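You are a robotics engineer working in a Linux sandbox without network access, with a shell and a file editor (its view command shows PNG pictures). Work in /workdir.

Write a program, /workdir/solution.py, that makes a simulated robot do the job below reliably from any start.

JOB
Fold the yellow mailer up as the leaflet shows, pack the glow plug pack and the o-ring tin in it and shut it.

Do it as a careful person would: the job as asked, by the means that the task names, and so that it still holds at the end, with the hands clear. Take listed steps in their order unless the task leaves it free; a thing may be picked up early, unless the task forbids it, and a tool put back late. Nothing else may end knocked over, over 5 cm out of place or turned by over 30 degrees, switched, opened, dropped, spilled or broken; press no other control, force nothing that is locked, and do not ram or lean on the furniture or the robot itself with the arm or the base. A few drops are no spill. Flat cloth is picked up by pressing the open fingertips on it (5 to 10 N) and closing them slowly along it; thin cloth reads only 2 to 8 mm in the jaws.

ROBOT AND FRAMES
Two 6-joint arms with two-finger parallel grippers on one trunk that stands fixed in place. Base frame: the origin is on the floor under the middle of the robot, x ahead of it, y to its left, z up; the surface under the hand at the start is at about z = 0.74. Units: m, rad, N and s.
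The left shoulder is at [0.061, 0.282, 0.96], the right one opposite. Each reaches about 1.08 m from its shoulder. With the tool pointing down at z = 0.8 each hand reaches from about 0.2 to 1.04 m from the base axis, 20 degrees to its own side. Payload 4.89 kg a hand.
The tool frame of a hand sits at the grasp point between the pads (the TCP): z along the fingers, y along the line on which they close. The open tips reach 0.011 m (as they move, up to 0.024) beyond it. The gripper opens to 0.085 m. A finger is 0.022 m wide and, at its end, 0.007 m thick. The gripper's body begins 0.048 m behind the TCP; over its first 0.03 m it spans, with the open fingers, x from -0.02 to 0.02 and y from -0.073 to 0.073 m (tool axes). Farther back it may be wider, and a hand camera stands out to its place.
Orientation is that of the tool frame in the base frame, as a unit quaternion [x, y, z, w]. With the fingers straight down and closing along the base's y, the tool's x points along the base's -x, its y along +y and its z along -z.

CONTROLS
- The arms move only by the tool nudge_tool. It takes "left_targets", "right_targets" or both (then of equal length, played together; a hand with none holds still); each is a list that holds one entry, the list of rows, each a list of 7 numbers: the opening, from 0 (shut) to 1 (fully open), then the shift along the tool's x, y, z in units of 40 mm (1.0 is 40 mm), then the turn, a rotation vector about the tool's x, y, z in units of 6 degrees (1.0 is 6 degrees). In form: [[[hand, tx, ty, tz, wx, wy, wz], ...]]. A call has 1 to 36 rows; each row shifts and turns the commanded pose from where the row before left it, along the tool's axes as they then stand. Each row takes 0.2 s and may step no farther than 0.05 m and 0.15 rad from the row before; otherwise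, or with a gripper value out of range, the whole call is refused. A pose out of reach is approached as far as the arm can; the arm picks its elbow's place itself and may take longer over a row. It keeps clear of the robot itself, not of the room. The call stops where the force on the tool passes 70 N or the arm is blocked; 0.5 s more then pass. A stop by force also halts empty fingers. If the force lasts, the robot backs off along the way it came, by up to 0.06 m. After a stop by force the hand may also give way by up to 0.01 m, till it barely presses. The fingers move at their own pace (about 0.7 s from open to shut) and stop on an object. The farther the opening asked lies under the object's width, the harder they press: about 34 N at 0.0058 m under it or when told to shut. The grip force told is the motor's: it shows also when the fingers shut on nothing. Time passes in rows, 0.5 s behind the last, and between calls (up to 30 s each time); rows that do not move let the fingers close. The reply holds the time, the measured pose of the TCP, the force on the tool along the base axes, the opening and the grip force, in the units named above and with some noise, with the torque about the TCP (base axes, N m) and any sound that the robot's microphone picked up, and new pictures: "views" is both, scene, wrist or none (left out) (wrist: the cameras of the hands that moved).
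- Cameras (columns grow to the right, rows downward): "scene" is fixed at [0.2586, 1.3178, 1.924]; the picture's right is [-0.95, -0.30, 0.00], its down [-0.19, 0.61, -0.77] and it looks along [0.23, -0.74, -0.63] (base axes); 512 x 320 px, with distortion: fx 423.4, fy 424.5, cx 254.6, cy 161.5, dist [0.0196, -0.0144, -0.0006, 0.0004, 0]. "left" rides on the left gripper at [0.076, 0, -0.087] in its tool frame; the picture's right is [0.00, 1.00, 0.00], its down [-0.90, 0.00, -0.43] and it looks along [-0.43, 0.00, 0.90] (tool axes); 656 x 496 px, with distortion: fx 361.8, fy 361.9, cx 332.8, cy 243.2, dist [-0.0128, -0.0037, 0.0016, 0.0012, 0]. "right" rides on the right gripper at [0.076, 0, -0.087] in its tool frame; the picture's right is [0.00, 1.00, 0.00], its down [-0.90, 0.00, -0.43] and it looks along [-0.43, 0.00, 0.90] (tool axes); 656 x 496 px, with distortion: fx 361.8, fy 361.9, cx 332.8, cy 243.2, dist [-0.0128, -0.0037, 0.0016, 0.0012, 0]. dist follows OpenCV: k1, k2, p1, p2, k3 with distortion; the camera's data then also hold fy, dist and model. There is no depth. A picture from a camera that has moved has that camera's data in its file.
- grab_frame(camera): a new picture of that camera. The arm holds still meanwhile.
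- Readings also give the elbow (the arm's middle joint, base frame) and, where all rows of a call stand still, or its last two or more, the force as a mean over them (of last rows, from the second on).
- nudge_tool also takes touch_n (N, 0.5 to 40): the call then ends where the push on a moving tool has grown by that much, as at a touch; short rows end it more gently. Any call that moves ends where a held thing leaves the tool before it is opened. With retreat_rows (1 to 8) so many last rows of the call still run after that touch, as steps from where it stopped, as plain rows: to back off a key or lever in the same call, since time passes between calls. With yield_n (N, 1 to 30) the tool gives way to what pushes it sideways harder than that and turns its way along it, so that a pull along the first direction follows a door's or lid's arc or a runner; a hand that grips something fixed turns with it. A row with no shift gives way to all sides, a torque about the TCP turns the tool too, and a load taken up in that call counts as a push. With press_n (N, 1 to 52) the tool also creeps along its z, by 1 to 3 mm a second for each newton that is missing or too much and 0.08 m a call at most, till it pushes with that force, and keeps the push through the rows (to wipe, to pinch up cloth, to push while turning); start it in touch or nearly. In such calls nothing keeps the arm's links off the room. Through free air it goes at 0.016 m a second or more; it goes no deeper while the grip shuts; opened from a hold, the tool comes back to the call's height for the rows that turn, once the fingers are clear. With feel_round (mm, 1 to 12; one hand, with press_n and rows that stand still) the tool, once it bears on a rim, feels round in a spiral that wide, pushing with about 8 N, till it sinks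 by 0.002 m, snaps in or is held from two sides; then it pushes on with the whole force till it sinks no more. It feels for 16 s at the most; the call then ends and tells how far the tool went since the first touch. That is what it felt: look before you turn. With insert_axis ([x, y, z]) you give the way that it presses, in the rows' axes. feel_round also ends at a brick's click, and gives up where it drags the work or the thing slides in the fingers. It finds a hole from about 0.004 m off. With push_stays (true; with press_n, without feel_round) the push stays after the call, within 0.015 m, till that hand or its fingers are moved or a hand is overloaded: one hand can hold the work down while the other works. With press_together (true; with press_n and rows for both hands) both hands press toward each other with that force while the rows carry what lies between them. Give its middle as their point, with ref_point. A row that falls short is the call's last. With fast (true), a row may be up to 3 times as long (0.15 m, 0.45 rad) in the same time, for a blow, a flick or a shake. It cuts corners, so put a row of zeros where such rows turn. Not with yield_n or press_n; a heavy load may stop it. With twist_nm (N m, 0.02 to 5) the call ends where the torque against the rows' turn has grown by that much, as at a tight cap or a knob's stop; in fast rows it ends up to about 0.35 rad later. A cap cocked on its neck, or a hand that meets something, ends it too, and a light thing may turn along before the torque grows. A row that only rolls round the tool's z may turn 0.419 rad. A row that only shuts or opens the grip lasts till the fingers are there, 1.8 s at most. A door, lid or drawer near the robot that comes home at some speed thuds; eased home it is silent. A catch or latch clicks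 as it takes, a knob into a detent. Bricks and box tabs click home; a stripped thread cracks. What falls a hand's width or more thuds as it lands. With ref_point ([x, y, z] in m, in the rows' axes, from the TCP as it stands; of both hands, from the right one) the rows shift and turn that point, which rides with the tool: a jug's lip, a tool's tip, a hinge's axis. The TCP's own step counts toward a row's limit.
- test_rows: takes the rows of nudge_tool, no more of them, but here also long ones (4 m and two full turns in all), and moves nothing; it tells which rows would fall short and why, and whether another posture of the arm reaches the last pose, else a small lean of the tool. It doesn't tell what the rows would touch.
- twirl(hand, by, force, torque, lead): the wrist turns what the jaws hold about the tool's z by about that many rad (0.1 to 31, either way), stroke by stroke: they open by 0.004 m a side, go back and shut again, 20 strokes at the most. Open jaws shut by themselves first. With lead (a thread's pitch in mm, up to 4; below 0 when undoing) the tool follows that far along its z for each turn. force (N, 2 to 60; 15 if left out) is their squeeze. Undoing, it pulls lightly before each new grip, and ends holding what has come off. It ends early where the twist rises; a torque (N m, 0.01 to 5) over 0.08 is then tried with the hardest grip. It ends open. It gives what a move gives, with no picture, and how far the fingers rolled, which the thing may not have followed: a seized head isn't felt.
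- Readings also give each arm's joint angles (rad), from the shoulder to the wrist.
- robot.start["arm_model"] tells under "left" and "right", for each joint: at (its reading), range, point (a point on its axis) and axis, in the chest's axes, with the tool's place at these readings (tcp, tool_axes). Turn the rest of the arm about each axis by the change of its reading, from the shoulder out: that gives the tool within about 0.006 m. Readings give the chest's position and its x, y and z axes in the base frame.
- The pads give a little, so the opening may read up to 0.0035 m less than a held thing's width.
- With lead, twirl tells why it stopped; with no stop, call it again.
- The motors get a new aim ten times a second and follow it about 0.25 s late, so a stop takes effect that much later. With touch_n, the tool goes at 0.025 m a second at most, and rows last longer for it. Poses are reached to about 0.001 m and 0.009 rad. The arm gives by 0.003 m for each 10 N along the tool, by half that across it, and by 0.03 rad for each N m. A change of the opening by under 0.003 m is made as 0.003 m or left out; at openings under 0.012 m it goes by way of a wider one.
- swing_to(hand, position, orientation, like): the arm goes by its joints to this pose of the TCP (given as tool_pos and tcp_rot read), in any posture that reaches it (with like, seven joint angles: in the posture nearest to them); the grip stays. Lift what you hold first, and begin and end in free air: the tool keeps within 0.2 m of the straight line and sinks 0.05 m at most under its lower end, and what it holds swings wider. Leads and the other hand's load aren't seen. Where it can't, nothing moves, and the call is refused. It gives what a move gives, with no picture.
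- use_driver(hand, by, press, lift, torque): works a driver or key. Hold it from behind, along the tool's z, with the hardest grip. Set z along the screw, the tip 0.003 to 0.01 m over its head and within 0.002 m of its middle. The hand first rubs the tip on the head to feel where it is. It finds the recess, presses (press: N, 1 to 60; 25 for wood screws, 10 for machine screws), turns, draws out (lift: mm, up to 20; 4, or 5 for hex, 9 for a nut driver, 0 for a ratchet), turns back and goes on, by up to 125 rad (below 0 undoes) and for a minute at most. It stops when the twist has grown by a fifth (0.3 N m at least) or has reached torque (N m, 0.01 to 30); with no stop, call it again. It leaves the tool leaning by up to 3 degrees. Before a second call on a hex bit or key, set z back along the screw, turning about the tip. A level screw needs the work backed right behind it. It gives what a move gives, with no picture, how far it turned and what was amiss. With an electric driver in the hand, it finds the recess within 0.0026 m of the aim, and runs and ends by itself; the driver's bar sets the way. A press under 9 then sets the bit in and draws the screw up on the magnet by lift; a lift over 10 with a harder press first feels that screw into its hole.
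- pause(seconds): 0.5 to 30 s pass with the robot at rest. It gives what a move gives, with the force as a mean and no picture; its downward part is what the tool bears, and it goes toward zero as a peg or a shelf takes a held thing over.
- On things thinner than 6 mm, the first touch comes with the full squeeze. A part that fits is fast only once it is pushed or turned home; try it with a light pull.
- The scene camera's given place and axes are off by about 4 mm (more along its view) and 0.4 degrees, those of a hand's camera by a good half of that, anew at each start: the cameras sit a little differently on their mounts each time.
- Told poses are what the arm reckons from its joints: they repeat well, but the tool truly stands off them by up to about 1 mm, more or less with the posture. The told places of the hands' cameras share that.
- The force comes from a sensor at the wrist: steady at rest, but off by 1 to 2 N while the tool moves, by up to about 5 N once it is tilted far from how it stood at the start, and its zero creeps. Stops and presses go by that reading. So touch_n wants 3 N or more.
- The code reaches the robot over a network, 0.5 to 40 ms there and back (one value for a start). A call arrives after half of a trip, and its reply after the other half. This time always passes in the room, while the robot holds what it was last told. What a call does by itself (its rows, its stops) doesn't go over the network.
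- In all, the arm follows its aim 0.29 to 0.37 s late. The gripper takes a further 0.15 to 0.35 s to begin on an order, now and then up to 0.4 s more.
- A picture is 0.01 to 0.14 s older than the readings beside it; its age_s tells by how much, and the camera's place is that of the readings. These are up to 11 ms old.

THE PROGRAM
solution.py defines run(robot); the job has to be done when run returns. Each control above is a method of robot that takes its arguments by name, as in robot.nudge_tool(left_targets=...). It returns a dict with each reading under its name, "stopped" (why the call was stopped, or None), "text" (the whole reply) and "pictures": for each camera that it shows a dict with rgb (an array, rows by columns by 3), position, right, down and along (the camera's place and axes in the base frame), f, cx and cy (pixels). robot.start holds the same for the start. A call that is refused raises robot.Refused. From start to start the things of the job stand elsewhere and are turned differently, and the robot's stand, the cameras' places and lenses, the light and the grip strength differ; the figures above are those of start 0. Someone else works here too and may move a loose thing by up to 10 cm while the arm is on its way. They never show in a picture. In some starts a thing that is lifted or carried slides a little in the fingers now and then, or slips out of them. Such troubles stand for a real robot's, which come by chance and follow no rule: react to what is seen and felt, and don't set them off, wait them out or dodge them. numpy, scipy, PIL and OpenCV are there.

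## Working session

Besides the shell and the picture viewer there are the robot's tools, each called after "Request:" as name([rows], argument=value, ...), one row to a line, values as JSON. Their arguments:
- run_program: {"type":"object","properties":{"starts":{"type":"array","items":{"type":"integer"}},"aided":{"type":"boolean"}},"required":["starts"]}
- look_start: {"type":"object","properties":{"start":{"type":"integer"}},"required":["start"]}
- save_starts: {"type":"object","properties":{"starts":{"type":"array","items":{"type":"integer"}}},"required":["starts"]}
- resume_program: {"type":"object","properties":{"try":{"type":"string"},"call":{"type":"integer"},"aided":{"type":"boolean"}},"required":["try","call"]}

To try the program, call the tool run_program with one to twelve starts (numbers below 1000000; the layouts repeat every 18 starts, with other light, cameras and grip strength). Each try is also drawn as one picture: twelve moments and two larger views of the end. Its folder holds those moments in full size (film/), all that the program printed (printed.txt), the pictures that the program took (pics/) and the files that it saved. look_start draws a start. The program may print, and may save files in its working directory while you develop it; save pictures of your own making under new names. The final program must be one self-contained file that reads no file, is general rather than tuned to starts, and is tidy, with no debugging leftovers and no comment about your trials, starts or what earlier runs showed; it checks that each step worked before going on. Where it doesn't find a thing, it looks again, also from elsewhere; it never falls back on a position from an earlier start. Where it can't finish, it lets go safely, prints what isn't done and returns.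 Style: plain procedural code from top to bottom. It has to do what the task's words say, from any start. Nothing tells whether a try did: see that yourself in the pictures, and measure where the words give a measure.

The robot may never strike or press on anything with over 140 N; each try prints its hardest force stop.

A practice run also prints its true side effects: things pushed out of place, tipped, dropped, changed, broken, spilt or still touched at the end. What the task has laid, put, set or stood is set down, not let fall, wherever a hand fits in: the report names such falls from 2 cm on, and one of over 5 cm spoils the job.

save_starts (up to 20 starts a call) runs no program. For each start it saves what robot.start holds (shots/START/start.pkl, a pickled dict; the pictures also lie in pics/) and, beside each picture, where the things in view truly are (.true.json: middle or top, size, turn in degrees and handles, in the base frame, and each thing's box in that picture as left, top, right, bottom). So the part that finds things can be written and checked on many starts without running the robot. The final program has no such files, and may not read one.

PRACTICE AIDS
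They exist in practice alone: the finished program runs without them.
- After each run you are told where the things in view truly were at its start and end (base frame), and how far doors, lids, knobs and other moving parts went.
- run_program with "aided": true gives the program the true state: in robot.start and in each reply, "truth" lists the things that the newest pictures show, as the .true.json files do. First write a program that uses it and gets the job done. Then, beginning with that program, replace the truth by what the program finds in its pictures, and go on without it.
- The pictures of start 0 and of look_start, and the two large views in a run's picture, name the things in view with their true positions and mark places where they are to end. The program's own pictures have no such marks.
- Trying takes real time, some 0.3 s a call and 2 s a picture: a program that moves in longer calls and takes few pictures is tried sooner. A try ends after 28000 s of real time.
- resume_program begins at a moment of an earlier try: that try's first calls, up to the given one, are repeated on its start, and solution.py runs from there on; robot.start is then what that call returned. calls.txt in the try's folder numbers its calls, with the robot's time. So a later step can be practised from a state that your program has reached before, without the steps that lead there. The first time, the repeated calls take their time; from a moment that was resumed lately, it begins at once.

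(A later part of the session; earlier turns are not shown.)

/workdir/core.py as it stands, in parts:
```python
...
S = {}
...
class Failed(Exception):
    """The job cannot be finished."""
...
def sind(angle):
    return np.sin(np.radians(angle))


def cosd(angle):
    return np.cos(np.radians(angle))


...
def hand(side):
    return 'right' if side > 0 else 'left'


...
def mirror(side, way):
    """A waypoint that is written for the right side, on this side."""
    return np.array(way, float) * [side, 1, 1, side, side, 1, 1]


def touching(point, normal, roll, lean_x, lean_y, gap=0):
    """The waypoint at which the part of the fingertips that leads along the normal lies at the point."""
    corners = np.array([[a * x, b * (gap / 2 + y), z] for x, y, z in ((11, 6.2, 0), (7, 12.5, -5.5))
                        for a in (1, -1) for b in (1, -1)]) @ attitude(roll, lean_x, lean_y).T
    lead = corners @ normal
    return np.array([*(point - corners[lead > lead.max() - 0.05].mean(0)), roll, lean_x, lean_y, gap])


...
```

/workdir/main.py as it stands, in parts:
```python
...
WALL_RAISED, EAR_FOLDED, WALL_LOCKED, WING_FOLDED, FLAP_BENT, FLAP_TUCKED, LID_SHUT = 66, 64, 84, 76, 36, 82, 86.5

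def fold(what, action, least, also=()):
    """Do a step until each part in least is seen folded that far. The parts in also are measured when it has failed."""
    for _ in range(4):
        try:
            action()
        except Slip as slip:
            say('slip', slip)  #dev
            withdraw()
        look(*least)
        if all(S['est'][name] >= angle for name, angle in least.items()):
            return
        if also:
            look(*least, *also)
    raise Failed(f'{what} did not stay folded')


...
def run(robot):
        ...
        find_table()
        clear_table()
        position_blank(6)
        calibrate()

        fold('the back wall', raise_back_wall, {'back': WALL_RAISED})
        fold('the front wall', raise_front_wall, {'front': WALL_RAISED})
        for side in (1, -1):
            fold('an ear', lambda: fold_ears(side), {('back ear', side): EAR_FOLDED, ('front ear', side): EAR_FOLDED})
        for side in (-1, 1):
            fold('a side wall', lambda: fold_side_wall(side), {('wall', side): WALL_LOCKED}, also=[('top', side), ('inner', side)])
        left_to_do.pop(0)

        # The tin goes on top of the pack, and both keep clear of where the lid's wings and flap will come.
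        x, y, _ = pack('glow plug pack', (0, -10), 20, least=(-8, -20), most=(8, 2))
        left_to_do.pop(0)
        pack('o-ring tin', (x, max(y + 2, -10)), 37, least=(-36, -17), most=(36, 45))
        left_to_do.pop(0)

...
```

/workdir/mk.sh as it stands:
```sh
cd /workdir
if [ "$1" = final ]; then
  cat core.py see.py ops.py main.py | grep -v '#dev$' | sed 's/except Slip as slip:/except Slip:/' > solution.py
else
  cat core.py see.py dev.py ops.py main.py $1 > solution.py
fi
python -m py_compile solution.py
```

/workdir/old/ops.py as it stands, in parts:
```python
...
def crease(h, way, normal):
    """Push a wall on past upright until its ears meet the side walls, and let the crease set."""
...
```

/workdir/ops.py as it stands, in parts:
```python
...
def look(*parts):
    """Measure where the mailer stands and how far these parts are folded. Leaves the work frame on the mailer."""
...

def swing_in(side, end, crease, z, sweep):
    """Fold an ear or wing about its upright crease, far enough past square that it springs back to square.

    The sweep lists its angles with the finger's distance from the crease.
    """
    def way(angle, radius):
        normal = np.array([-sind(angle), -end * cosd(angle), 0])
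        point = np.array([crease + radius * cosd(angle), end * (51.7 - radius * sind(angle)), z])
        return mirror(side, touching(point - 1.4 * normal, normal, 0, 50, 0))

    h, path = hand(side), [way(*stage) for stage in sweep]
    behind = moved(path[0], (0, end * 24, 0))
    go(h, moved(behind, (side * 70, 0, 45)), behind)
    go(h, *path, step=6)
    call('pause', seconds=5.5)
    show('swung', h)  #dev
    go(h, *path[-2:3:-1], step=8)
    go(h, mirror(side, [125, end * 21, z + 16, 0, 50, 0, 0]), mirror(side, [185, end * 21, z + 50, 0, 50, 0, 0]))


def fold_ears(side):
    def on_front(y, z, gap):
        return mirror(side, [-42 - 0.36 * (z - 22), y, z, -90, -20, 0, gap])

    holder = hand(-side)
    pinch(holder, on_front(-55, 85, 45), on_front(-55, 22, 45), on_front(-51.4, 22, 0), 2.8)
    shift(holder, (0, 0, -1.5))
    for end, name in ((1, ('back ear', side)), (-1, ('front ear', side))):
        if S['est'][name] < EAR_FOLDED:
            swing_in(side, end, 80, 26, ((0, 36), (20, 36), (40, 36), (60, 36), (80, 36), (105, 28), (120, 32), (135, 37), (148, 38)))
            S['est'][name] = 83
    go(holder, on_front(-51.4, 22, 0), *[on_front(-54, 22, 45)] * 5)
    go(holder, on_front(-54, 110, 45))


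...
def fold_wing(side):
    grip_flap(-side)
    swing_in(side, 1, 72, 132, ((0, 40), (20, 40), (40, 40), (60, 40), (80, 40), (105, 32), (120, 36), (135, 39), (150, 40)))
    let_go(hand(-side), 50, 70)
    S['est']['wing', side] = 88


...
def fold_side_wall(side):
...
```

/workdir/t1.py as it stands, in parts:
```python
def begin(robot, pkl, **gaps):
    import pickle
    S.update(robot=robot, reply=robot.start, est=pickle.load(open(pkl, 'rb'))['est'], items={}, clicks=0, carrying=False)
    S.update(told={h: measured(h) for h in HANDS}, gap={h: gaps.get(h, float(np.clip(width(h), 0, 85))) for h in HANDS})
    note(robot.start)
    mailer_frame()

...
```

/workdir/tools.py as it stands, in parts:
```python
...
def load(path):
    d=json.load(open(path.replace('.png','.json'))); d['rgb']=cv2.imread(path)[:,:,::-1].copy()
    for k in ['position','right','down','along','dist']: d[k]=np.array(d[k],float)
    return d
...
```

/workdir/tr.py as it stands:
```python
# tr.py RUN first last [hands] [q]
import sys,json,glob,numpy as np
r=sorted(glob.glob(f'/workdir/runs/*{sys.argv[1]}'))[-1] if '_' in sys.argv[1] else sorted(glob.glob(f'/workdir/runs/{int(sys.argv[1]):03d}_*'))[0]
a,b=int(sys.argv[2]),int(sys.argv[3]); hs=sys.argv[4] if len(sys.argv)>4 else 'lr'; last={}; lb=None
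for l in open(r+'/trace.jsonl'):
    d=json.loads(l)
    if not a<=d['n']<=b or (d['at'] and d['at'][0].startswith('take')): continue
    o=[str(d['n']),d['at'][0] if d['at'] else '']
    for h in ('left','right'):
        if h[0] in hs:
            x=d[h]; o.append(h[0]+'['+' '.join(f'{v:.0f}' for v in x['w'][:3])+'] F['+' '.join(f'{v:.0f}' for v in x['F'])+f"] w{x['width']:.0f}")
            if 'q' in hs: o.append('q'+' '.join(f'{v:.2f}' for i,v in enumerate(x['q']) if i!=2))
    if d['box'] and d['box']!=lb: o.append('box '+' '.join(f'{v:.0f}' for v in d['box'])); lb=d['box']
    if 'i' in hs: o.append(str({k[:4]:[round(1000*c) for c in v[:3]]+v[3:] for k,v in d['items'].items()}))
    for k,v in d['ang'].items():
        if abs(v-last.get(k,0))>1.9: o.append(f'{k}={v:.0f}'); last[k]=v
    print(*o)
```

```bash
cd /workdir && cp final_v1.py solution.py; cat runs/049_start103/log.txt | cut -c1-200 | head -50; python tr.py 49 178 200 lr
```

```text
[15] calibrated 0.93 689 17 78 [-0.4  0.8  0.2 -0.1]
[15] edge 451.2 -90.0
[21] table 688 16 78 [-0.8 -0.2  0.3 -0.1]
[29] glow plug pack [737.7 244.4 162.5] grip 41.6 10.3
[40] table 688 16 78 [-0.5 -0.1  0.3 -0.1]
[46] astray left 8
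[46] astray right 8
[49] dragged 564 -15 26 [-0.6 -0.5 -0.2 -0.1]
[55] astray left 7
[55] astray right 8
[58] dragged 547 -8 -17 [-0.9  0.6 -0.1 -0.1]
[64] astray left 7
[64] astray right 9
[67] dragged 535 -2 -68 [-0.9  0.1 -0.1 -0.1]
[73] astray left 7
[73] astray right 9
[76] dragged 516 -2 -84 [-0.7  0.1 -0.4 -0.1]
[82] astray left 8
[82] astray right 9
[85] dragged 512 -0 -88 [-1.3  0.5  0.1 -0.1]
[94] calibrated 0.94 513 -0 -88 [-0.2  0.6  0.  -0.4]
[111] crease 142.0 r:[ 4 21 38] F[1.2 4.2 4.5] w0.0 back=135 lid=-4 lbe=-2 rbe=-2
[114] astray left 17
[118] look 0.91 512 1 -87 back=76/78 [-0.1  0.3  0.2 -0.4]
[131] crease 147.0 r:[ 17 -21  34] F[ 1.9 -4.1  5.5] w0.0 front=140 back=77 lfe=-10 rfe=-10
[134] astray left 21
[138] look 0.91 516 1 -85 front=81/83 [ 1.4  0.3 -0.6 -0.4]
[146] swung r:[51 21 21] F[ 1.  -0.7 -0.4] w0.0 back=70 rbe=141
[151] swung r:[ 51 -18  22] F[ 1.8  0.2 -0.9] w0.0 back=70 rfe=146 rbe=82
[158] look 0.91 516 1 -85 rbe=87/82 rfe=82/85 [ 1.1  0.5 -0.8 -0.4]
[166] swung l:[-52  20  22] F[-2.3 -2.3 -0.7] w0.0 back=71 lbe=135 rfe=85 rbe=82
[171] swung l:[-53 -19  22] F[-2.1 -1.  -0.2] w0.0 back=71 lfe=148 lbe=78 rfe=85 rbe=82
[178] look 0.84 517 0 -85 lbe=81/78 lfe=87/87 [ 0.4  0.  -0.3 -0.4]
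[193] pinch l:[-81  23  26] F[-0.2 -0.8  0. ] w8.0 r:[79 30 19] F[ 0.2 -0.8 11.7] w2.7 lfe=87 lbe=87 lwa=7 lt=32 rfe=85
[204] pressed l:[-81  24   9] F[-3.6 -3.4 45.2] w8.4 lfe=86 lbe=86 lt=32 rfe=85
[206] pinch l:[-82  25  26] F[-0.4 -1.3  0.2] w6.4 r:[79 30 18] F[ 0.5 -1.1 11.3] w2.7 lfe=87 lbe=86 lwa=5 lt=32 rfe=85
[217] pressed l:[-83  26  10] F[-4.9 -4.1 47.4] w6.8 lfe=86 lbe=86 lt=32 rfe=85
[219] pinch l:[-80  26  26] F[-0.4 -0.9 -0.3] w9.2 r:[79 30 18] F[ 0.6 -0.8 11.3] w2.7 lfe=87 lbe=87 lwa=5 lt=32 rfe=85
[230] pressed l:[-80  27   9] F[-4.7 -3.5 47.4] w9.6 lfe=86 lbe=86 lt=32 rfe=85
[240] look 0.78 519 1 -86 lwa=-8/5 [ 0.1  0.5 -0.2 -0.4]
[243] look 0.79 520 2 -86 lwa=-4/5 lt=-9/32 li=58/-0 [ 0.8  0.9 -0.3 -0.4]
[258] pinch l:[-80  23  28] F[-0.5 -3.1  3.6] w26.8 r:[79 29 18] F[ 0.3 -1.3  9.7] w2.7 lfe=100 lbe=99 lwa=7 lt=33 rfe=85
[270] pressed l:[-78  29  10] F[ 0.7 11.6 50.6] w35.2 lfe=107 lbe=102 lwa=7 lt=33 rfe=85
[273] pinch l:[-82  23  26] F[-0.4 -0.6  0. ] w33.5 r:[80 29 17] F[-0.7 -1.5  8. ] w2.7 lfe=86 lwa=7 lt=33 rfe=85
[284] pressed l:[-81  28   9] F[-1.6  9.5 46.3] w35.2 lfe=84 lbe=93 lwa=7 lt=33 rfe=85
[287] pinch l:[-80  23  26] F[ 3.2 -1.1 -0.3] w35.2 r:[79 29 17] F[-3.   0.1  8.6] w2.7 lfe=87 lbe=84 lwa=5 lt=33 rfe=85
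[300] pressed l:[-81  25   6] F[-4.4  5.8 48.7] w35.2 lfe=84 lbe=62 lt=33 rfe=85
[310] wide look 0.5881057268722467
[310] look 0.59 519 1 -85 lwa=-8/5 [ 1.1  0.5 -0.2 -0.4]
[313] wide look 0.5967413441955194
179 pinch:239 l[-191 -72 250] F[-1 -2 -1] w0 r[82 35 98] F[-0 -1 -1] w34 box 517 0 -85 0 front=83 back=71 lbe=78 rfe=85 rbe=82
180 pinch:240 l[-191 -72 250] F[-1 -2 -1] w0 r[82 35 25] F[-1 0 -1] w34 lfe=87
181 pinch:241 l[-191 -72 250] F[-1 -2 -1] w0 r[79 35 26] F[2 -0 2] w3 box 518 0 -86 0 rbe=90
182 stand:219 l[-191 -72 250] F[-1 -2 -0] w0 r[79 35 25] F[1 -1 2] w3 box 518 1 -86 0
183 grip_back_ear:1112 l[-191 -72 250] F[-1 -2 -0] w0 r[79 28 19] F[-0 -1 2] w3 box 521 3 -88 0 back=89 rbe=88
184 shift:213 l[-191 -73 250] F[-1 -2 -0] w0 r[79 29 19] F[2 -4 12] w3 box 522 3 -88 0
185 roll_flat_wall:1146 l[-240 0 11] F[-1 -2 0] w0 r[79 29 19] F[2 -4 12] w3
186 rock:1128 l[-240 0 11] F[-1 -2 1] w0 r[81 29 19] F[0 -3 12] w3 box 522 3 -88 8 rwa=8
187 roll_flat_wall:1148 l[-196 0 12] F[-8 -3 0] w0 r[81 29 19] F[2 -2 12] w3 box 523 2 -88 8
188 rock:1128 l[-195 0 11] F[-2 -1 -1] w0 r[79 30 19] F[1 -3 10] w3 box 523 3 -88 1 lwa=11 lt=6 li=5 rwa=1
189 roll_flat_wall:1150 l[-95 1 100] F[-1 -1 -0] w0 r[79 30 19] F[-0 -1 12] w3 box 519 0 -85 0 rbe=91
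190 roll_flat_wall:1151 l[-76 4 72] F[-0 -1 1] w55 r[79 30 19] F[1 -1 12] w3 lwa=7
191 roll_flat_wall:1152 l[-74 4 50] F[-0 -1 0] w55 r[79 30 19] F[-0 -1 11] w3 lt=32
192 work:1172 l[-74 21 29] F[-1 -1 0] w23 r[79 30 19] F[-0 -1 12] w3 box 520 1 -85 0 lbe=86
193 work:1172 l[-81 23 27] F[-0 -1 0] w8 r[79 30 19] F[0 -1 12] w3 li=-0
194 work:1172 l[-82 23 18] F[-0 -0 1] w8 r[79 30 19] F[0 -1 12] w3
195 work:1172 l[-82 24 15] F[-0 -1 0] w8 r[79 30 19] F[-0 -1 12] w3
196 work:1172 l[-82 24 12] F[-0 -1 1] w8 r[79 30 19] F[0 -1 12] w3
197 work:1172 l[-81 23 11] F[-1 -1 4] w8 r[79 30 19] F[0 -1 11] w3
198 work:1172 l[-81 24 10] F[-1 -1 10] w8 r[79 30 19] F[0 -0 11] w3
199 work:1172 l[-81 24 10] F[-1 -1 18] w8 r[79 30 18] F[0 -0 11] w3 lwa=4
200 work:1172 l[-81 24 10] F[-2 -4 25] w8 r[79 30 18] F[0 0 10] w3
```

```bash
cd /workdir && cat > cmp1.py <<'E'
import json,glob,sys
for r in sorted(sum([glob.glob(f'/workdir/runs/{int(a):03d}_*') for a in sys.argv[1:]],[])):
    try: T=[json.loads(l) for l in open(r+'/trace.jsonl')]
    except Exception: continue
    for i,d in enumerate(T):
        if d['at'] and d['at'][0].startswith('rock') and T[i+2]['at'][0].startswith('rock'):
            h='left' if abs(d['left']['w'][0])>200 and d['left']['w'][2]<30 else 'right'; k=h[0]
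            def a(j): return '/'.join(f"{T[j]['ang'].get(k+s,float('nan')):.0f}" for s in ('wa','t','i'))
            def f(j): return '['+' '.join(f'{v:.0f}' for v in T[j][h]['F'])+']'
            print(r[-12:],k,'tilt',d['box'] and d['box'][3],'in',f(i+1),a(i+1),'back',f(i+2),a(i+2),'rise',a(i+3),'roll',a(i+4), 'box', T[i-6]['box'], d['box'])
E
python cmp1.py 44 45 49 | cut -c1-200
```

```text
/044_start23 l tilt 7 in [1 -3 -1] 1/0/0 back [1 -3 -2] 11/6/5 rise 84/7/6 roll 90/61/12 box [620.0, 0.0, -87.0, 0] [623.0, -1.0, -89.0, 7]
/044_start23 r tilt 7 in [3 2 1] 1/0/0 back [2 2 -0] 11/6/5 rise 84/7/6 roll 90/61/12 box [623.0, 0.0, -89.0, 0] [622.0, 1.0, -89.0, 7]
/044_start25 l tilt 8 in [-1 1 0] 1/0/0 back [-1 1 0] 11/6/5 rise 81/17/6 roll 90/63/12 box [518.0, 2.0, -87.0, 0] [521.0, 5.0, -90.0, 8]
/044_start25 r tilt 8 in [1 0 1] 1/0/0 back [2 -0 1] 10/6/5 rise 84/7/6 roll 90/62/12 box [521.0, 5.0, -89.0, 0] [520.0, 6.0, -90.0, 8]
/044_start28 l tilt 8 in [-2 -1 -2] 2/0/0 back [-1 -1 -3] 11/6/5 rise 84/7/6 roll 90/63/12 box [665.0, 3.0, -86.0, 0] [668.0, 5.0, -88.0, 8]
/044_start28 r tilt 8 in [3 1 -1] 1/0/0 back [3 1 -2] 10/6/5 rise 84/7/6 roll 90/63/12 box [667.0, 5.0, -87.0, 0] [666.0, 4.0, -87.0, 8]
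/045_start40 l tilt 7 in [-2 -1 -3] 2/1/0 back [-2 -1 -3] 9/8/7 rise 84/7/6 roll 90/61/14 box [514.0, 2.0, -86.0, 0] [518.0, 4.0, -89.0, 7]
/045_start40 r tilt 7 in [-1 0 2] 2/0/0 back [-1 0 1] 10/6/5 rise 84/7/6 roll 90/62/12 box [516.0, 4.0, -88.0, 0] [517.0, 5.0, -88.0, 7]
/045_start44 l tilt 7 in [-1 2 1] 1/0/0 back [-1 2 1] 11/6/5 rise 84/8/6 roll 90/64/12 box [518.0, -1.0, -88.0, 0] [522.0, 2.0, -90.0, 7]
/045_start44 r tilt 8 in [1 2 -2] 1/0/0 back [1 1 -3] 10/5/4 rise 85/6/6 roll 90/62/13 box [527.0, 5.0, -93.0, 0] [526.0, 5.0, -94.0, 8]
/045_start47 l tilt 7 in [-2 -1 -1] 2/0/0 back [-3 -1 -1] 12/6/6 rise 82/11/6 roll 90/63/12 box [566.0, 1.0, -88.0, 0] [569.0, 2.0, -90.0, 7]
/045_start47 r tilt 7 in [2 1 1] 1/0/0 back [1 1 0] 11/6/5 rise 84/7/6 roll 90/64/12 box [565.0, 2.0, -88.0, 0] [565.0, 3.0, -89.0, 7]
/045_start48 l tilt 7 in [-1 1 -2] 1/0/0 back [-1 0 -2] 11/6/5 rise 84/7/6 roll 90/63/12 box [513.0, 4.0, -89.0, 0] [516.0, 4.0, -91.0, 7]
/045_start48 r tilt 8 in [2 -1 -1] 1/0/0 back [2 -0 -2] 10/6/5 rise 84/7/6 roll 90/62/12 box [515.0, 6.0, -91.0, 0] [515.0, 5.0, -91.0, 8]
/045_start49 l tilt 7 in [-1 0 -1] 2/0/0 back [-1 0 -2] 11/6/5 rise 82/8/6 roll 90/62/12 box [515.0, -1.0, -84.0, 0] [517.0, -1.0, -85.0, 7]
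/045_start49 r tilt 7 in [2 -3 0] 1/0/-0 back [3 -3 0] 10/6/5 rise 84/7/6 roll 90/63/12 box [524.0, 4.0, -90.0, 0] [523.0, 6.0, -91.0, 7]
/045_start50 l tilt 7 in [0 -1 0] 1/0/0 back [0 -1 -0] 11/6/5 rise 84/7/6 roll 90/63/12 box [560.0, 1.0, -88.0, 0] [563.0, 2.0, -90.0, 7]
/045_start50 r tilt 7 in [1 1 1] 1/0/0 back [1 1 0] 11/6/5 rise 84/7/6 roll 90/63/12 box [563.0, 3.0, -90.0, 0] [563.0, 4.0, -91.0, 7]
/045_start52 l tilt 7 in [1 -0 -1] 1/0/0 back [1 0 -2] 11/6/5 rise 84/7/6 roll 90/62/12 box [514.0, 1.0, -86.0, 0] [517.0, 2.0, -88.0, 7]
/045_start52 r tilt 7 in [-1 0 -1] 1/0/0 back [-0 1 -2] 11/6/5 rise 84/7/6 roll 90/62/12 box [517.0, 3.0, -88.0, 0] [517.0, 4.0, -88.0, 7]
/045_start53 l tilt 7 in [-1 -0 -1] 1/0/0 back [-0 -0 -2] 11/6/5 rise 83/7/6 roll 90/60/12 box [513.0, 2.0, -86.0, 0] [515.0, 1.0, -87.0, 7]
/045_start53 r tilt 8 in [1 1 -1] 1/0/-0 back [1 1 -2] 10/5/5 rise 83/7/6 roll 90/62/12 box [514.0, 3.0, -87.0, 0] [513.0, 4.0, -88.0, 8]
049_start103 l tilt 8 in [-8 -3 0] 0/0/0 back [-2 -1 -1] 11/6/5 rise nan/nan/nan roll 7/nan/nan box [517.0, 0.0, -85.0, 0] [522.0, 3.0, -88.0, 8]
049_start103 l tilt 8 in [-2 -2 -1] 5/32/-0 back [-2 -2 -0] 5/32/-0 rise nan/nan/nan roll 7/nan/nan box [519.0, 1.0, -86.0, 0] [521.0, 2.0, -87.0, 8]
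049_start103 l tilt 7 in [-2 -2 -1] 4/23/-1 back [-2 -1 -1] 4/25/-1 rise nan/nan/nan roll 4/nan/nan box [521.0, 2.0, -86.0, 0] [523.0, 2.0, -88.0, 7]
```

```bash
cd /workdir && ls; ls runs/049_start103/film
```

```text
__pycache__
cmp1.py
core.py
dev.py
final_v1.py
lib0.py
lib1.py
main.py
mk.sh
mont.py
old
ops.py
ops_old.py
pics
rs.py
runs
see.py
shots
sm.py
solution.py
start0
t1.py
tmp
tools.py
tr.py
tr2.py
00_0s.png
01_26s.png
02_67s.png
03_93s.png
04_135s.png
05_176s.png
06_255s.png
07_326s.png
08_452s.png
09_560s.png
10_729s.png
11_805s.png
```

```bash
cd /workdir && cat > cmp1.py <<'E'
import json,glob,sys
for r in sorted(sum([glob.glob(f'/workdir/runs/{int(a):03d}_*') for a in sys.argv[1:]],[])):
    try: T=[json.loads(l) for l in open(r+'/trace.jsonl')]
    except Exception: continue
    A={}
    for i,d in enumerate(T):
        A.update(d['ang'])
        if d['at'] and d['at'][0].startswith('rock') and i+4<len(T) and T[i+2]['at'][0].startswith('rock'):
            h='left' if abs(d['left']['w'][0])>200 and d['left']['w'][2]<30 else 'right'; k=h[0]
            if k=='r' and 'all' not in sys.argv: continue
            def a(j): return '/'.join(f"{T[j]['ang'].get(k+s,float('nan')):.0f}" for s in ('wa','t','i'))
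            print(r[-12:],k,'rise',a(i+3),'roll',a(i+4), 'be',A.get(k+'be'),'fe',A.get(k+'fe'),'front',A.get('front'),'back',A.get('back'))
E
python cmp1.py 36 37 38 39 40 41 42 43 44 45 49 | cut -c1-200; grep -h "swung" runs/04[459]_*/log.txt | grep -E "be=1" | cut -c1-100
```

```text
s/037_start3 l rise 86/7/6 roll 90/65/12 be 78.7 fe 85.7 front 80.5 back 89.1
s/039_start3 l rise 85/7/6 roll 90/64/12 be 78.7 fe 85.7 front 80.5 back 89.2
/041_start21 l rise 84/7/6 roll 90/63/12 be 80.6 fe 84.8 front 82.8 back 90.3
/041_start23 l rise 85/7/6 roll 90/61/12 be 79.9 fe 85.3 front 81.4 back 90.0
/041_start25 l rise 83/12/6 roll 90/64/12 be 78.7 fe 85.0 front 81.9 back 89.9
/041_start28 l rise 86/7/6 roll 90/64/12 be 81.3 fe 84.9 front 82.7 back 90.1
/041_start29 l rise 86/7/6 roll 90/63/12 be 79.4 fe 86.4 front 81.3 back 89.3
/041_start30 l rise 85/7/6 roll 90/63/12 be 79.5 fe 85.9 front 82.6 back 89.6
/043_start21 l rise 83/7/6 roll 90/60/12 be 80.6 fe 84.8 front 82.8 back 90.5
/044_start23 l rise 84/7/6 roll 90/61/12 be 79.9 fe 84.9 front 81.9 back 90.0
/044_start25 l rise 81/17/6 roll 90/63/12 be 78.5 fe 85.8 front 82.9 back 90.0
/044_start28 l rise 84/7/6 roll 90/63/12 be 80.5 fe 85.2 front 83.6 back 89.7
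/045_start40 l rise 84/7/6 roll 90/61/14 be 80.0 fe 85.7 front 81.8 back 91.1
/045_start44 l rise 84/8/6 roll 90/64/12 be 79.4 fe 84.7 front 84.0 back 90.1
/045_start47 l rise 82/11/6 roll 90/63/12 be 78.7 fe 86.1 front 83.2 back 89.7
/045_start48 l rise 84/7/6 roll 90/63/12 be 80.1 fe 86.3 front 81.8 back 89.2
/045_start49 l rise 82/8/6 roll 90/62/12 be 79.1 fe 85.7 front 80.8 back 89.5
/045_start50 l rise 84/7/6 roll 90/63/12 be 80.1 fe 84.9 front 81.4 back 89.2
/045_start52 l rise 84/7/6 roll 90/62/12 be 79.4 fe 85.5 front 81.3 back 89.7
/045_start53 l rise 83/7/6 roll 90/60/12 be 80.5 fe 85.3 front 83.3 back 90.4
049_start103 l rise nan/nan/nan roll 7/nan/nan be 78.2 fe 86.6 front 82.8 back 89.2
049_start103 l rise nan/nan/nan roll 7/nan/nan be 78.2 fe 86.4 front 82.8 back 90.5
049_start103 l rise nan/nan/nan roll 4/nan/nan be 61.0 fe 85.9 front 79.1 back 91.3
[118] swung r:[53 20 20] F[2.  1.1 1.2] w0.0 back=76 rbe=137
[138] swung l:[-52  20  21] F[ 0.6 -2.8 -1.5] w0.0 back=75 lbe=137 rfe=85 rbe=79
[119] swung r:[52 21 22] F[ 1.7 -0.2  1.8] w0.0 back=71 rbe=140
[139] swung l:[-53  19  21] F[-0.8  0.8  1.2] w0.0 back=73 lbe=135 rfe=85 rbe=82
[128] swung r:[52 20 21] F[ 2.6  0.7 -1.2] w0.0 back=76 rbe=140
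[148] swung l:[-53  19  21] F[-1.8 -1.8 -2.3] w0.0 back=75 lbe=138 rfe=86 rbe=82
[119] swung r:[52 20 22] F[-0.9 -0.3  1.3] w0.0 back=72 rbe=139
[139] swung l:[-53  20  21] F[-2.7 -0.8 -2. ] w0.0 back=79 lbe=137 rfe=85 rbe=81
[133] swung r:[52 20 22] F[ 1.2  1.3 -2.6] w0.0 back=73 rbe=139
[153] swung l:[-53  20  21] F[-1.3  1.   1.4] w0.0 back=72 lbe=136 rfe=86 rbe=81
[132] swung r:[54 20 21] F[2.  1.5 1. ] w0.0 back=72 rbe=139
[152] swung l:[-52  20  22] F[-1.6 -0.9 -0.1] w0.0 back=72 lbe=136 rfe=85 rbe=81
[127] swung r:[53 21 22] F[ 1.8 -0.9 -0.8] w0.0 back=72 rbe=138
[147] swung l:[-53  20  20] F[-1.3 -0.2 -1.3] w0.0 back=74 lbe=138 rfe=85 rbe=80
[145] swung r:[53 21 22] F[ 1.8 -2.9  0.5] w0.0 back=74 rbe=139
[165] swung l:[-52  20  22] F[-0.8 -0.3 -0.8] w0.0 back=76 lbe=136 rfe=85 rbe=81
[158] swung r:[53 19 20] F[1.5 0.3 0.7] w0.0 back=73 rbe=138
[178] swung l:[-52  19  21] F[-0.1 -1.5  0.6] w0.0 back=73 lbe=138 rfe=85 rbe=80
[132] swung r:[52 20 22] F[-1.1 -0.4 -2.2] w0.0 back=73 rbe=139
[152] swung l:[-53  19  21] F[ 0.9 -1.1 -1.3] w0.0 back=75 lbe=137 rfe=86 rbe=81
[146] swung r:[53 20 21] F[ 1.6  1.6 -1. ] w0.0 back=74 rbe=139
[166] swung l:[-52  20  22] F[-0.2 -0.1 -0.9] w0.0 back=74 lbe=138 rfe=85 rbe=81
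[146] swung r:[51 21 21] F[ 1.  -0.7 -0.4] w0.0 back=70 rbe=141
[166] swung l:[-52  20  22] F[-2.3 -2.3 -0.7] w0.0 back=71 lbe=135 rfe=85 rbe=82
```

```bash
cd /workdir && python - <<'E'
s=open('ops.py').read()
def rep(a,b):
    global s
    assert s.count(a)==1,a
    s=s.replace(a,b)
rep('''def swing_in(side, end, crease, z, sweep):
    """Fold an ear or wing about its upright crease, far enough past square that it springs back to square.

    The sweep lists its angles with the finger's distance from the crease.
    """
    def way(angle, radius):
        normal = np.array([-sind(angle), -end * cosd(angle), 0])
        point = np.array([crease + radius * cosd(angle), end * (51.7 - radius * sind(angle)), z])
        return mirror(side, touching(point - 1.4 * normal, normal, 0, 50, 0))

    h, path = hand(side), [way(*stage) for stage in sweep]
''','''def swing_in(side, crease, sweep):
    """Fold an ear or wing about a point on its upright crease, far enough past square that it springs back to square.

    The sweep lists its angles with the finger's distance from the crease.
    """
    def way(angle, radius):
        normal = np.array([-sind(angle), -end * cosd(angle), 0])
        point = crease + radius * np.array([cosd(angle), -end * sind(angle), 0])
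        return mirror(side, touching(point - 1.4 * normal, normal, 0, 50, 0))

    end, z = np.sign(crease[1]), crease[2]
    h, path = hand(side), [way(*stage) for stage in sweep]
''')
rep('''    for end, name in ((1, ('back ear', side)), (-1, ('front ear', side))):
        if S['est'][name] < EAR_FOLDED:
            swing_in(side, end, 80, 26, ((0, 36), (20, 36), (40, 36), (60, 36), (80, 36), (105, 28), (120, 32), (135, 37), (148, 38)))
''','''    # The front wall is held upright, while the back wall leans out. An ear that stands out over the side wall would jam it.
    for name, y in ((('back ear', side), 51.7 + 26 * cosd(S['est']['back'])), (('front ear', side), -51.7)):
        if S['est'][name] < EAR_FOLDED:
            swing_in(side, (80, y, 26), ((0, 36), (20, 36), (40, 36), (60, 36), (80, 36), (105, 28), (120, 32), (135, 37), (148, 38)))
''')
rep('''swing_in(side, 1, 72, 132, (''','''swing_in(side, (72, 51.7, 132), (''')
open('ops.py','w').write(s)

s=open('main.py').read()
rep('''def fold(what, action, least, also=()):
    """Do a step until each part in least is seen folded that far. The parts in also are measured when it has failed."""
''','''def fold(what, action, least, remedy=None):
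    """Do a step until each part in least is seen folded that far. The remedy comes after each failure."""
''')
rep('''        if also:
            look(*least, *also)
    raise Failed(f'{what} did not stay folded')
''','''        if remedy:
            remedy()
    raise Failed(f'{what} did not stay folded')


def fold_both_ears(side):
    ears = ('back ear', side), ('front ear', side)
    S['est'].update(dict.fromkeys(ears, 0.0))
    fold('an ear', lambda: fold_ears(side), dict.fromkeys(ears, EAR_FOLDED))


def free_side_wall(side):
    """Measure a side wall that has not locked. If it has not even risen, fold its ears farther out of its way."""
    look(('wall', side), ('top', side), ('inner', side))
    if S['est']['wall', side] < 15:
        fold_both_ears(side)
''')
rep('''            fold('an ear', lambda: fold_ears(side), {('back ear', side): EAR_FOLDED, ('front ear', side): EAR_FOLDED})
''','''            fold_both_ears(side)
''')
rep('''also=[('top', side), ('inner', side)])''','''lambda: free_side_wall(side))''')
open('main.py','w').write(s)
E
ls runs/049_start103/*.pkl | head -30; python - <<'E'
import pickle,glob
for f in sorted(glob.glob('/workdir/runs/049_start103/k*look.pkl')):
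    d=pickle.load(open(f,'rb')); print(f[-12:],d['call'])
E
sed -n '136,140p;240,245p' runs/049_start103/calls.txt; cat rs.py
```

```text
runs/049_start103/k01_edge.pkl
runs/049_start103/k02_calibrate.pkl
runs/049_start103/k03_table.pkl
runs/049_start103/k04_item.pkl
runs/049_start103/k05_item.pkl
runs/049_start103/k06_table.pkl
runs/049_start103/k07_calibrate.pkl
runs/049_start103/k08_look.pkl
runs/049_start103/k09_look.pkl
runs/049_start103/k10_look.pkl
runs/049_start103/k11_look.pkl
runs/049_start103/k12_look.pkl
runs/049_start103/k13_look.pkl
runs/049_start103/k14_look.pkl
runs/049_start103/k15_look.pkl
runs/049_start103/k16_look.pkl
runs/049_start103/k17_look.pkl
runs/049_start103/k18_look.pkl
runs/049_start103/k19_look.pkl
k08_look.pkl 118
k09_look.pkl 138
k10_look.pkl 158
k11_look.pkl 178
k12_look.pkl 240
k13_look.pkl 243
k14_look.pkl 310
k15_look.pkl 313
k16_look.pkl 371
k17_look.pkl 374
k18_look.pkl 436
k19_look.pkl 439
136 250.4 s nudge_tool
137 250.4 s grab_frame
138 250.4 s grab_frame
139 254.5 s nudge_tool
140 257.8 s nudge_tool
240 462.9 s grab_frame
241 464.5 s nudge_tool
242 464.5 s grab_frame
243 464.5 s grab_frame
244 468.6 s nudge_tool
245 472.2 s nudge_tool

def begin(robot, pkl, **gaps):
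    import pickle
    S.update(robot=robot, reply=robot.start, est=pickle.load(open(pkl, 'rb'))['est'], items={}, clicks=0, carrying=False)
    S.update(told={h: measured(h) for h in HANDS}, gap={h: gaps.get(h, float(np.clip(width(h), 0, 85))) for h in HANDS})
    note(robot.start)
    mailer_frame()
```

```bash
cd /workdir && cat rs.py > t1.py && cat >> t1.py <<'E'

def run(robot):
    first = robot.start['clock'] < 300
    begin(robot, '/workdir/runs/049_start103/' + ('k09_look.pkl' if first else 'k12_look.pkl'), left=0, right=0)
    S.update(edge=451.2, square=-90)
    if first:
        look('front')
        for side in (1, -1):
            fold_both_ears(side)
    else:
        look(('wall', -1))
        free_side_wall(-1)
    for side in (-1, 1):
        fold('a side wall', lambda: fold_side_wall(side), {('wall', side): WALL_LOCKED}, lambda: free_side_wall(side))
E
sh mk.sh t1.py
```

```text
(no output)
```

Request:
resume_program(try="049_start103", call=138, aided=true)

```text
start 103: the program ran to its end; ended at 477 s after 109 calls; force stops 0; side effects: none; picture: runs/050_start103/film.png
truly, at the start (base frame, m): yellow mailer middle [0.689, 0.016, 0.741], turned 78.0 degrees; glow plug pack middle [0.737, 0.244, 0.748], turned 162.0 degrees; yellow mailer inside top [0.685, 0.017, 0.743], turned 78.0 degrees; o-ring tin middle [0.652, -0.337, 0.748], turned 94.0 degrees; yellow mailer left inner wall middle [0.653, -0.158, 0.741], turned to -0.0 degrees (shut 90.0, open 0.0); yellow mailer left wall top middle [0.66, -0.127, 0.741], turned to -0.0 degrees (shut 90.0, open 0.0); yellow mailer left outer wall middle [0.666, -0.095, 0.741], turned to -0.0 degrees (shut 90.0, open 0.0); yellow mailer left back ear middle [0.59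, -0.068, 0.741], turned to 0.0 degrees (shut 90.0, open 0.0); yellow mailer left front ear middle [0.746, -0.1, 0.741], turned to -0.0 degrees (shut 90.0, open 0.0); yellow mailer left lid wing middle [0.513, -0.043, 0.741], turned to 0.0 degrees (shut 90.0, open 0.0); yellow mailer right inner wall middle [0.724, 0.19, 0.741], turned to -0.0 degrees (shut 90.0, open 0.0); yellow mailer right wall top middle [0.718, 0.159, 0.741], turned to -0.0 degrees (shut 90.0, open 0.0); yellow mailer back wall middle [0.609, 0.032, 0.741], turned to -0.0 degrees (shut 90.0, open 0.0); yellow mailer right back ear middle [0.631, 0.132, 0.741], turned to 0.0 degrees (shut 90.0, open 0.0); yellow mailer right outer wall middle [0.711, 0.127, 0.741], turned to -0.0 degrees (shut 90.0, open 0.0); yellow mailer lid middle [0.532, 0.048, 0.741], turned to -0.0 degrees (shut 90.0, open 0.0)
truly, at the end (base frame, m): yellow mailer middle [0.56, 0.0, 0.741], turned -87.0 degrees; glow plug pack middle [0.735, 0.379, 0.748], turned 163.0 degrees; yellow mailer inside top [0.564, 0.0, 0.743], turned -87.0 degrees; o-ring tin middle [0.652, -0.337, 0.748], turned 94.0 degrees; yellow mailer right lid wing middle [0.616, -0.09, 0.851], turned to 0.1 degrees (shut 90.0, open 0.0); yellow mailer left lid wing middle [0.605, 0.096, 0.851], turned to 0.1 degrees (shut 90.0, open 0.0); yellow mailer left wall top middle [0.555, 0.08, 0.8], turned to 93.5 degrees (shut 90.0, open 0.0); yellow mailer tuck flap middle [0.61, 0.003, 0.926], turned to 1.1 degrees (shut 90.0, open 0.0); yellow mailer right wall top middle [0.565, -0.08, 0.8], turned to 93.6 degrees (shut 90.0, open 0.0); yellow mailer right front ear middle [0.535, -0.082, 0.77], turned to 89.4 degrees (shut 90.0, open 0.0); yellow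 mailer left outer wall middle [0.555, 0.083, 0.771], turned to 89.5 degrees (shut 90.0, open 0.0); yellow mailer right outer wall middle [0.565, -0.083, 0.771], turned to 89.5 degrees (shut 90.0, open 0.0); yellow mailer left inner wall middle [0.555, 0.076, 0.771], turned to 85.8 degrees (shut 90.0, open 0.0); yellow mailer right inner wall middle [0.564, -0.076, 0.771], turned to 85.7 degrees (shut 90.0, open 0.0); yellow mailer lid middle [0.61, 0.003, 0.85], turned to -0.2 degrees (shut 90.0, open 0.0); yellow mailer front wall middle [0.508, -0.003, 0.771], turned to 89.4 degrees (shut 90.0, open 0.0)
truly, parts that move: yellow mailer left inner wall turns from 90 (shut) to 0 (open) degrees: -0 at the start, -0 to 108.5 on the way, 85.8 at the end; yellow mailer left wall top turns from 90 (shut) to 0 (open) degrees: -0 at the start, -0 to 94.8 on the way, 93.5 at the end; yellow mailer left outer wall turns from 90 (shut) to 0 (open) degrees: -0 at the start, -0 to 90.4 on the way, 89.5 at the end; yellow mailer left back ear turns from 90 (shut) to 0 (open) degrees: 0 at the start, -1.8 to 147.9 on the way, 89.4 at the end; yellow mailer left front ear turns from 90 (shut) to 0 (open) degrees: -0 at the start, -9.7 to 146.8 on the way, 89.4 at the end; yellow mailer left lid wing turns from 90 (shut) to 0 (open) degrees: 0 at the start, 0 to 0.1 on the way, 0.1 at the end; yellow mailer right inner wall turns from 90 (shut) to 0 (open) degrees: -0 at the start, -0 to 106.7 on the way, 85.7 at the end; yellow mailer right wall top turns from 90 (shut) to 0 (open) degrees: -0 at the start, -0 to 99 on the way, 93.6 at the end
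```

Request:
resume_program(try="049_start103", call=240, aided=true)

```text
start 103: the program ran to its end; ended at 787 s after 173 calls; force stops 0; side effects: none; picture: runs/051_start103/film.png
truly, at the start (base frame, m): yellow mailer middle [0.689, 0.016, 0.741], turned 78.0 degrees; glow plug pack middle [0.737, 0.244, 0.748], turned 162.0 degrees; yellow mailer inside top [0.685, 0.017, 0.743], turned 78.0 degrees; o-ring tin middle [0.652, -0.337, 0.748], turned 94.0 degrees; yellow mailer left inner wall middle [0.653, -0.158, 0.741], turned to -0.0 degrees (shut 90.0, open 0.0); yellow mailer left wall top middle [0.66, -0.127, 0.741], turned to -0.0 degrees (shut 90.0, open 0.0); yellow mailer left outer wall middle [0.666, -0.095, 0.741], turned to -0.0 degrees (shut 90.0, open 0.0); yellow mailer left back ear middle [0.59, -0.068, 0.741], turned to 0.0 degrees (shut 90.0, open 0.0); yellow mailer left front ear middle [0.746, -0.1, 0.741], turned to -0.0 degrees (shut 90.0, open 0.0); yellow mailer left lid wing middle [0.513, -0.043, 0.741], turned to 0.0 degrees (shut 90.0, open 0.0); yellow mailer right inner wall middle [0.724, 0.19, 0.741], turned to -0.0 degrees (shut 90.0, open 0.0); yellow mailer right wall top middle [0.718, 0.159, 0.741], turned to -0.0 degrees (shut 90.0, open 0.0); yellow mailer back wall middle [0.609, 0.032, 0.741], turned to -0.0 degrees (shut 90.0, open 0.0); yellow mailer right back ear middle [0.631, 0.132, 0.741], turned to 0.0 degrees (shut 90.0, open 0.0); yellow mailer right outer wall middle [0.711, 0.127, 0.741], turned to -0.0 degrees (shut 90.0, open 0.0); yellow mailer lid middle [0.532, 0.048, 0.741], turned to -0.0 degrees (shut 90.0, open 0.0)
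truly, at the end (base frame, m): yellow mailer middle [0.559, -0.007, 0.741], turned -93.0 degrees; glow plug pack middle [0.735, 0.379, 0.748], turned 163.0 degrees; yellow mailer inside top [0.563, -0.007, 0.743], turned -93.0 degrees; o-ring tin middle [0.652, -0.337, 0.748], turned 94.0 degrees; yellow mailer left lid wing middle [0.617, 0.084, 0.851], turned to -1.1 degrees (shut 90.0, open 0.0); yellow mailer right lid wing middle [0.607, -0.103, 0.851], turned to 0.1 degrees (shut 90.0, open 0.0); yellow mailer left wall top middle [0.563, 0.073, 0.8], turned to 93.1 degrees (shut 90.0, open 0.0); yellow mailer tuck flap middle [0.612, -0.01, 0.926], turned to 1.1 degrees (shut 90.0, open 0.0); yellow mailer right wall top middle [0.556, -0.087, 0.8], turned to 93.5 degrees (shut 90.0, open 0.0); yellow mailer right front ear middle [0.526, -0.086, 0.77], turned to 89.4 degrees (shut 90.0, open 0.0); yellow mailer left outer wall middle [0.563, 0.076, 0.771], turned to 89.5 degrees (shut 90.0, open 0.0); yellow mailer right outer wall middle [0.556, -0.09, 0.771], turned to 89.5 degrees (shut 90.0, open 0.0); yellow mailer left inner wall middle [0.563, 0.069, 0.771], turned to 86.2 degrees (shut 90.0, open 0.0); yellow mailer right inner wall middle [0.556, -0.083, 0.771], turned to 85.8 degrees (shut 90.0, open 0.0); yellow mailer lid middle [0.612, -0.01, 0.85], turned to -0.2 degrees (shut 90.0, open 0.0); yellow mailer right back ear middle [0.585, -0.088, 0.77], turned to 89.4 degrees (shut 90.0, open 0.0)
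truly, parts that move: yellow mailer left inner wall turns from 90 (shut) to 0 (open) degrees: -0 at the start, -4.3 to 109.1 on the way, 86.2 at the end; yellow mailer left wall top turns from 90 (shut) to 0 (open) degrees: -0 at the start, -0 to 94.8 on the way, 93.1 at the end; yellow mailer left outer wall turns from 90 (shut) to 0 (open) degrees: -0 at the start, -0 to 90.4 on the way, 89.5 at the end; yellow mailer left back ear turns from 90 (shut) to 0 (open) degrees: 0 at the start, -1.4 to 140.2 on the way, 89.4 at the end; yellow mailer left front ear turns from 90 (shut) to 0 (open) degrees: -0 at the start, -0.9 to 148.6 on the way, 89.4 at the end; yellow mailer left lid wing turns from 90 (shut) to 0 (open) degrees: 0 at the start, -1.5 to 0.1 on the way, -1.1 at the end; yellow mailer right inner wall turns from 90 (shut) to 0 (open) degrees: -0 at the start, -0 to 107.5 on the way, 85.8 at the end; yellow mailer right wall top turns from 90 (shut) to 0 (open) degrees: -0 at the start, -0 to 99.2 on the way, 93.5 at the end
```

```bash
cd /workdir && for r in 050 051; do echo == $r; cut -c1-170 runs/${r}_*/log.txt; done; python cmp1.py 50 51 all 2>/dev/null || python cmp1.py 50 51
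```

```text
== 050
[4] look 0.90 517 1 -85 front=81/-1 [ 1.6  0.4 -0.6 -0.4]
[12] swung r:[52 25 21] F[ 1.4 -1.5 -0.7] w0.0 back=68 rbe=146
[17] swung r:[ 52 -20  21] F[ 1.3  0.6 -0.4] w0.0 back=68 rfe=146 rbe=85
[24] look 0.92 517 1 -85 rbe=88/85 rfe=84/86 [ 0.7 -0.  -0.2 -0.4]
[32] swung l:[-52  29  22] F[-2.4 -3.  -0.6] w0.0 back=68 lbe=147 rfe=86 rbe=85
[37] swung l:[-53 -19  22] F[-1.6 -1.  -0.8] w0.0 back=68 lfe=147 lbe=86 rfe=86 rbe=85
[44] look 0.86 517 0 -85 lbe=88/86 lfe=86/86 [ 0.6  0.2 -0.5 -0.4]
[59] pinch l:[-80  23  26] F[ 2.4 -0.7  4.2] w9.2 r:[79 29 18] F[ 0.3 -0.3  8.4] w2.7 lt=72 li=108 rfe=85
[60] heard click
[68] pressed l:[-80  21  11] F[-3.   0.5 39.9] w9.6 lt=95 li=86 rfe=85
[77] look 0.85 519 -0 -86 lwa=92/90 [ 0.5 -0.  -0.5 -0.4]
[91] pinch r:[81 23 28] F[-0.3 -2.8  2.3] w9.6 l:[-79   4  23] F[1.8 0.3 5.4] w9.6 lt=94 li=86 rt=74 ri=107
[92] heard click
[100] pressed r:[80 22 11] F[ 0.5 -5.9 37.2] w9.6 lt=95 li=86 rt=95 ri=86
[110] look 0.76 561 -0 -86 rwa=90/90 [ 1.  -0.4  0.8 -0.4]
== 051
[4] look 0.76 521 2 -86 lwa=-6/5 [ 1.5  1.  -0.4 -0.4]
[7] look 0.77 520 2 -86 lwa=-4/5 lt=-9/32 li=60/-0 [ 1.4  0.9 -0.4 -0.4]
[15] swung l:[-66  31  23] F[-41.3  20.5   4.3] w0.0 back=72 lfe=86 lbe=131 lt=63 li=6 rfe=85 rbe=82
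[20] swung l:[-54 -21  20] F[-1.9 -1.  -0.5] w0.0 back=72 lfe=132 lbe=78 lwa=4 lt=24 rfe=85 rbe=82
[27] look 0.77 521 -11 -87 lbe=81/78 lfe=84/87 [ 1.3  0.7 -0.6 -0.4]
[38] pinch l:[-82  22  25] F[-0.8 -1.1  0. ] w8.8 r:[80 28 18] F[ 0.8 -1.7 10.5] w2.7 front=82 lfe=87 lbe=86 lwa=5 lt=17 rfe=85
[49] pressed l:[-82  21   9] F[-3.5  2.8 45.8] w8.4 front=83 lwa=2 lt=17 rfe=85
[51] pinch l:[-83  20  25] F[-0.4 -0.8 -0.5] w5.6 r:[80 29 18] F[ 0.2 -1.6 10.2] w2.7 front=82 lfe=87 lbe=86 lwa=4 lt=17 rfe=85
[62] pressed l:[-83  20   9] F[-5.8  2.8 47.1] w5.6 front=83 lfe=87 lbe=86 lt=17 rfe=85
[64] pinch l:[-81  19  25] F[-0.1 -0.7 -0.6] w9.2 r:[80 29 18] F[ 0.3 -1.5 10.6] w2.7 front=82 lbe=87 lwa=4 lt=17 rfe=85
[75] pressed l:[-82  18   9] F[-6.4  2.2 47. ] w9.6 front=83 lfe=86 lbe=86 lt=17 rfe=85
[85] look 0.74 526 -9 -90 lwa=-9/4 [ 1.9 -0.  -0.9 -0.4]
[88] look 0.78 525 -9 -90 lwa=-6/4 lt=-9/17 li=46/-2 [ 1.5  0.3 -0.9 -0.4]
[96] swung l:[-53  25  22] F[-2.6 -3.1 -0.2] w0.0 back=69 lfe=87 lbe=140 lwa=5 lt=19 rfe=85 rbe=82
[101] swung l:[-53 -19  22] F[-2.8 -0.8 -0.4] w0.0 back=69 lfe=146 lbe=83 lwa=4 lt=18 rfe=85 rbe=82
[108] look 0.76 527 -11 -91 lbe=87/83 lfe=86/87 [ 1.   0.3 -0.6 -0.4]
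[123] pinch l:[-80  22  28] F[ 1.6 -0.8  3.8] w9.6 r:[81 30 19] F[ 3.3 -0.3 10.1] w2.7 lt=71 li=109 rfe=85
[124] heard click
[132] pressed l:[-80  22  12] F[ -4.4 -11.   38.2] w10.0 lt=95 li=86 rfe=85
[141] look 0.83 531 -9 -93 lwa=92/90 [ 1.3  0.4 -0.7 -0.4]
[155] pinch r:[79 22 27] F[-4.2 -2.   3.7] w9.6 l:[-81   4  22] F[1.4 0.6 3.7] w9.6 lt=94 li=87 rt=73 ri=108
[156] heard click
[164] pressed r:[80 22 11] F[-1.6 -4.8 36.9] w9.6 lt=94 li=86 rt=95 ri=86
[174] look 0.83 561 -6 -93 rwa=90/90 [ 1.6  0.7  0.1 -0.4]
050_start103 l rise 84/7/6 roll 90/63/12 be 85.7 fe 85.6 front 82.8 back 89.2
051_start103 l rise 55/59/8 roll 78/79/10 be 82.7 fe 86.7 front 82.8 back 88.4
```

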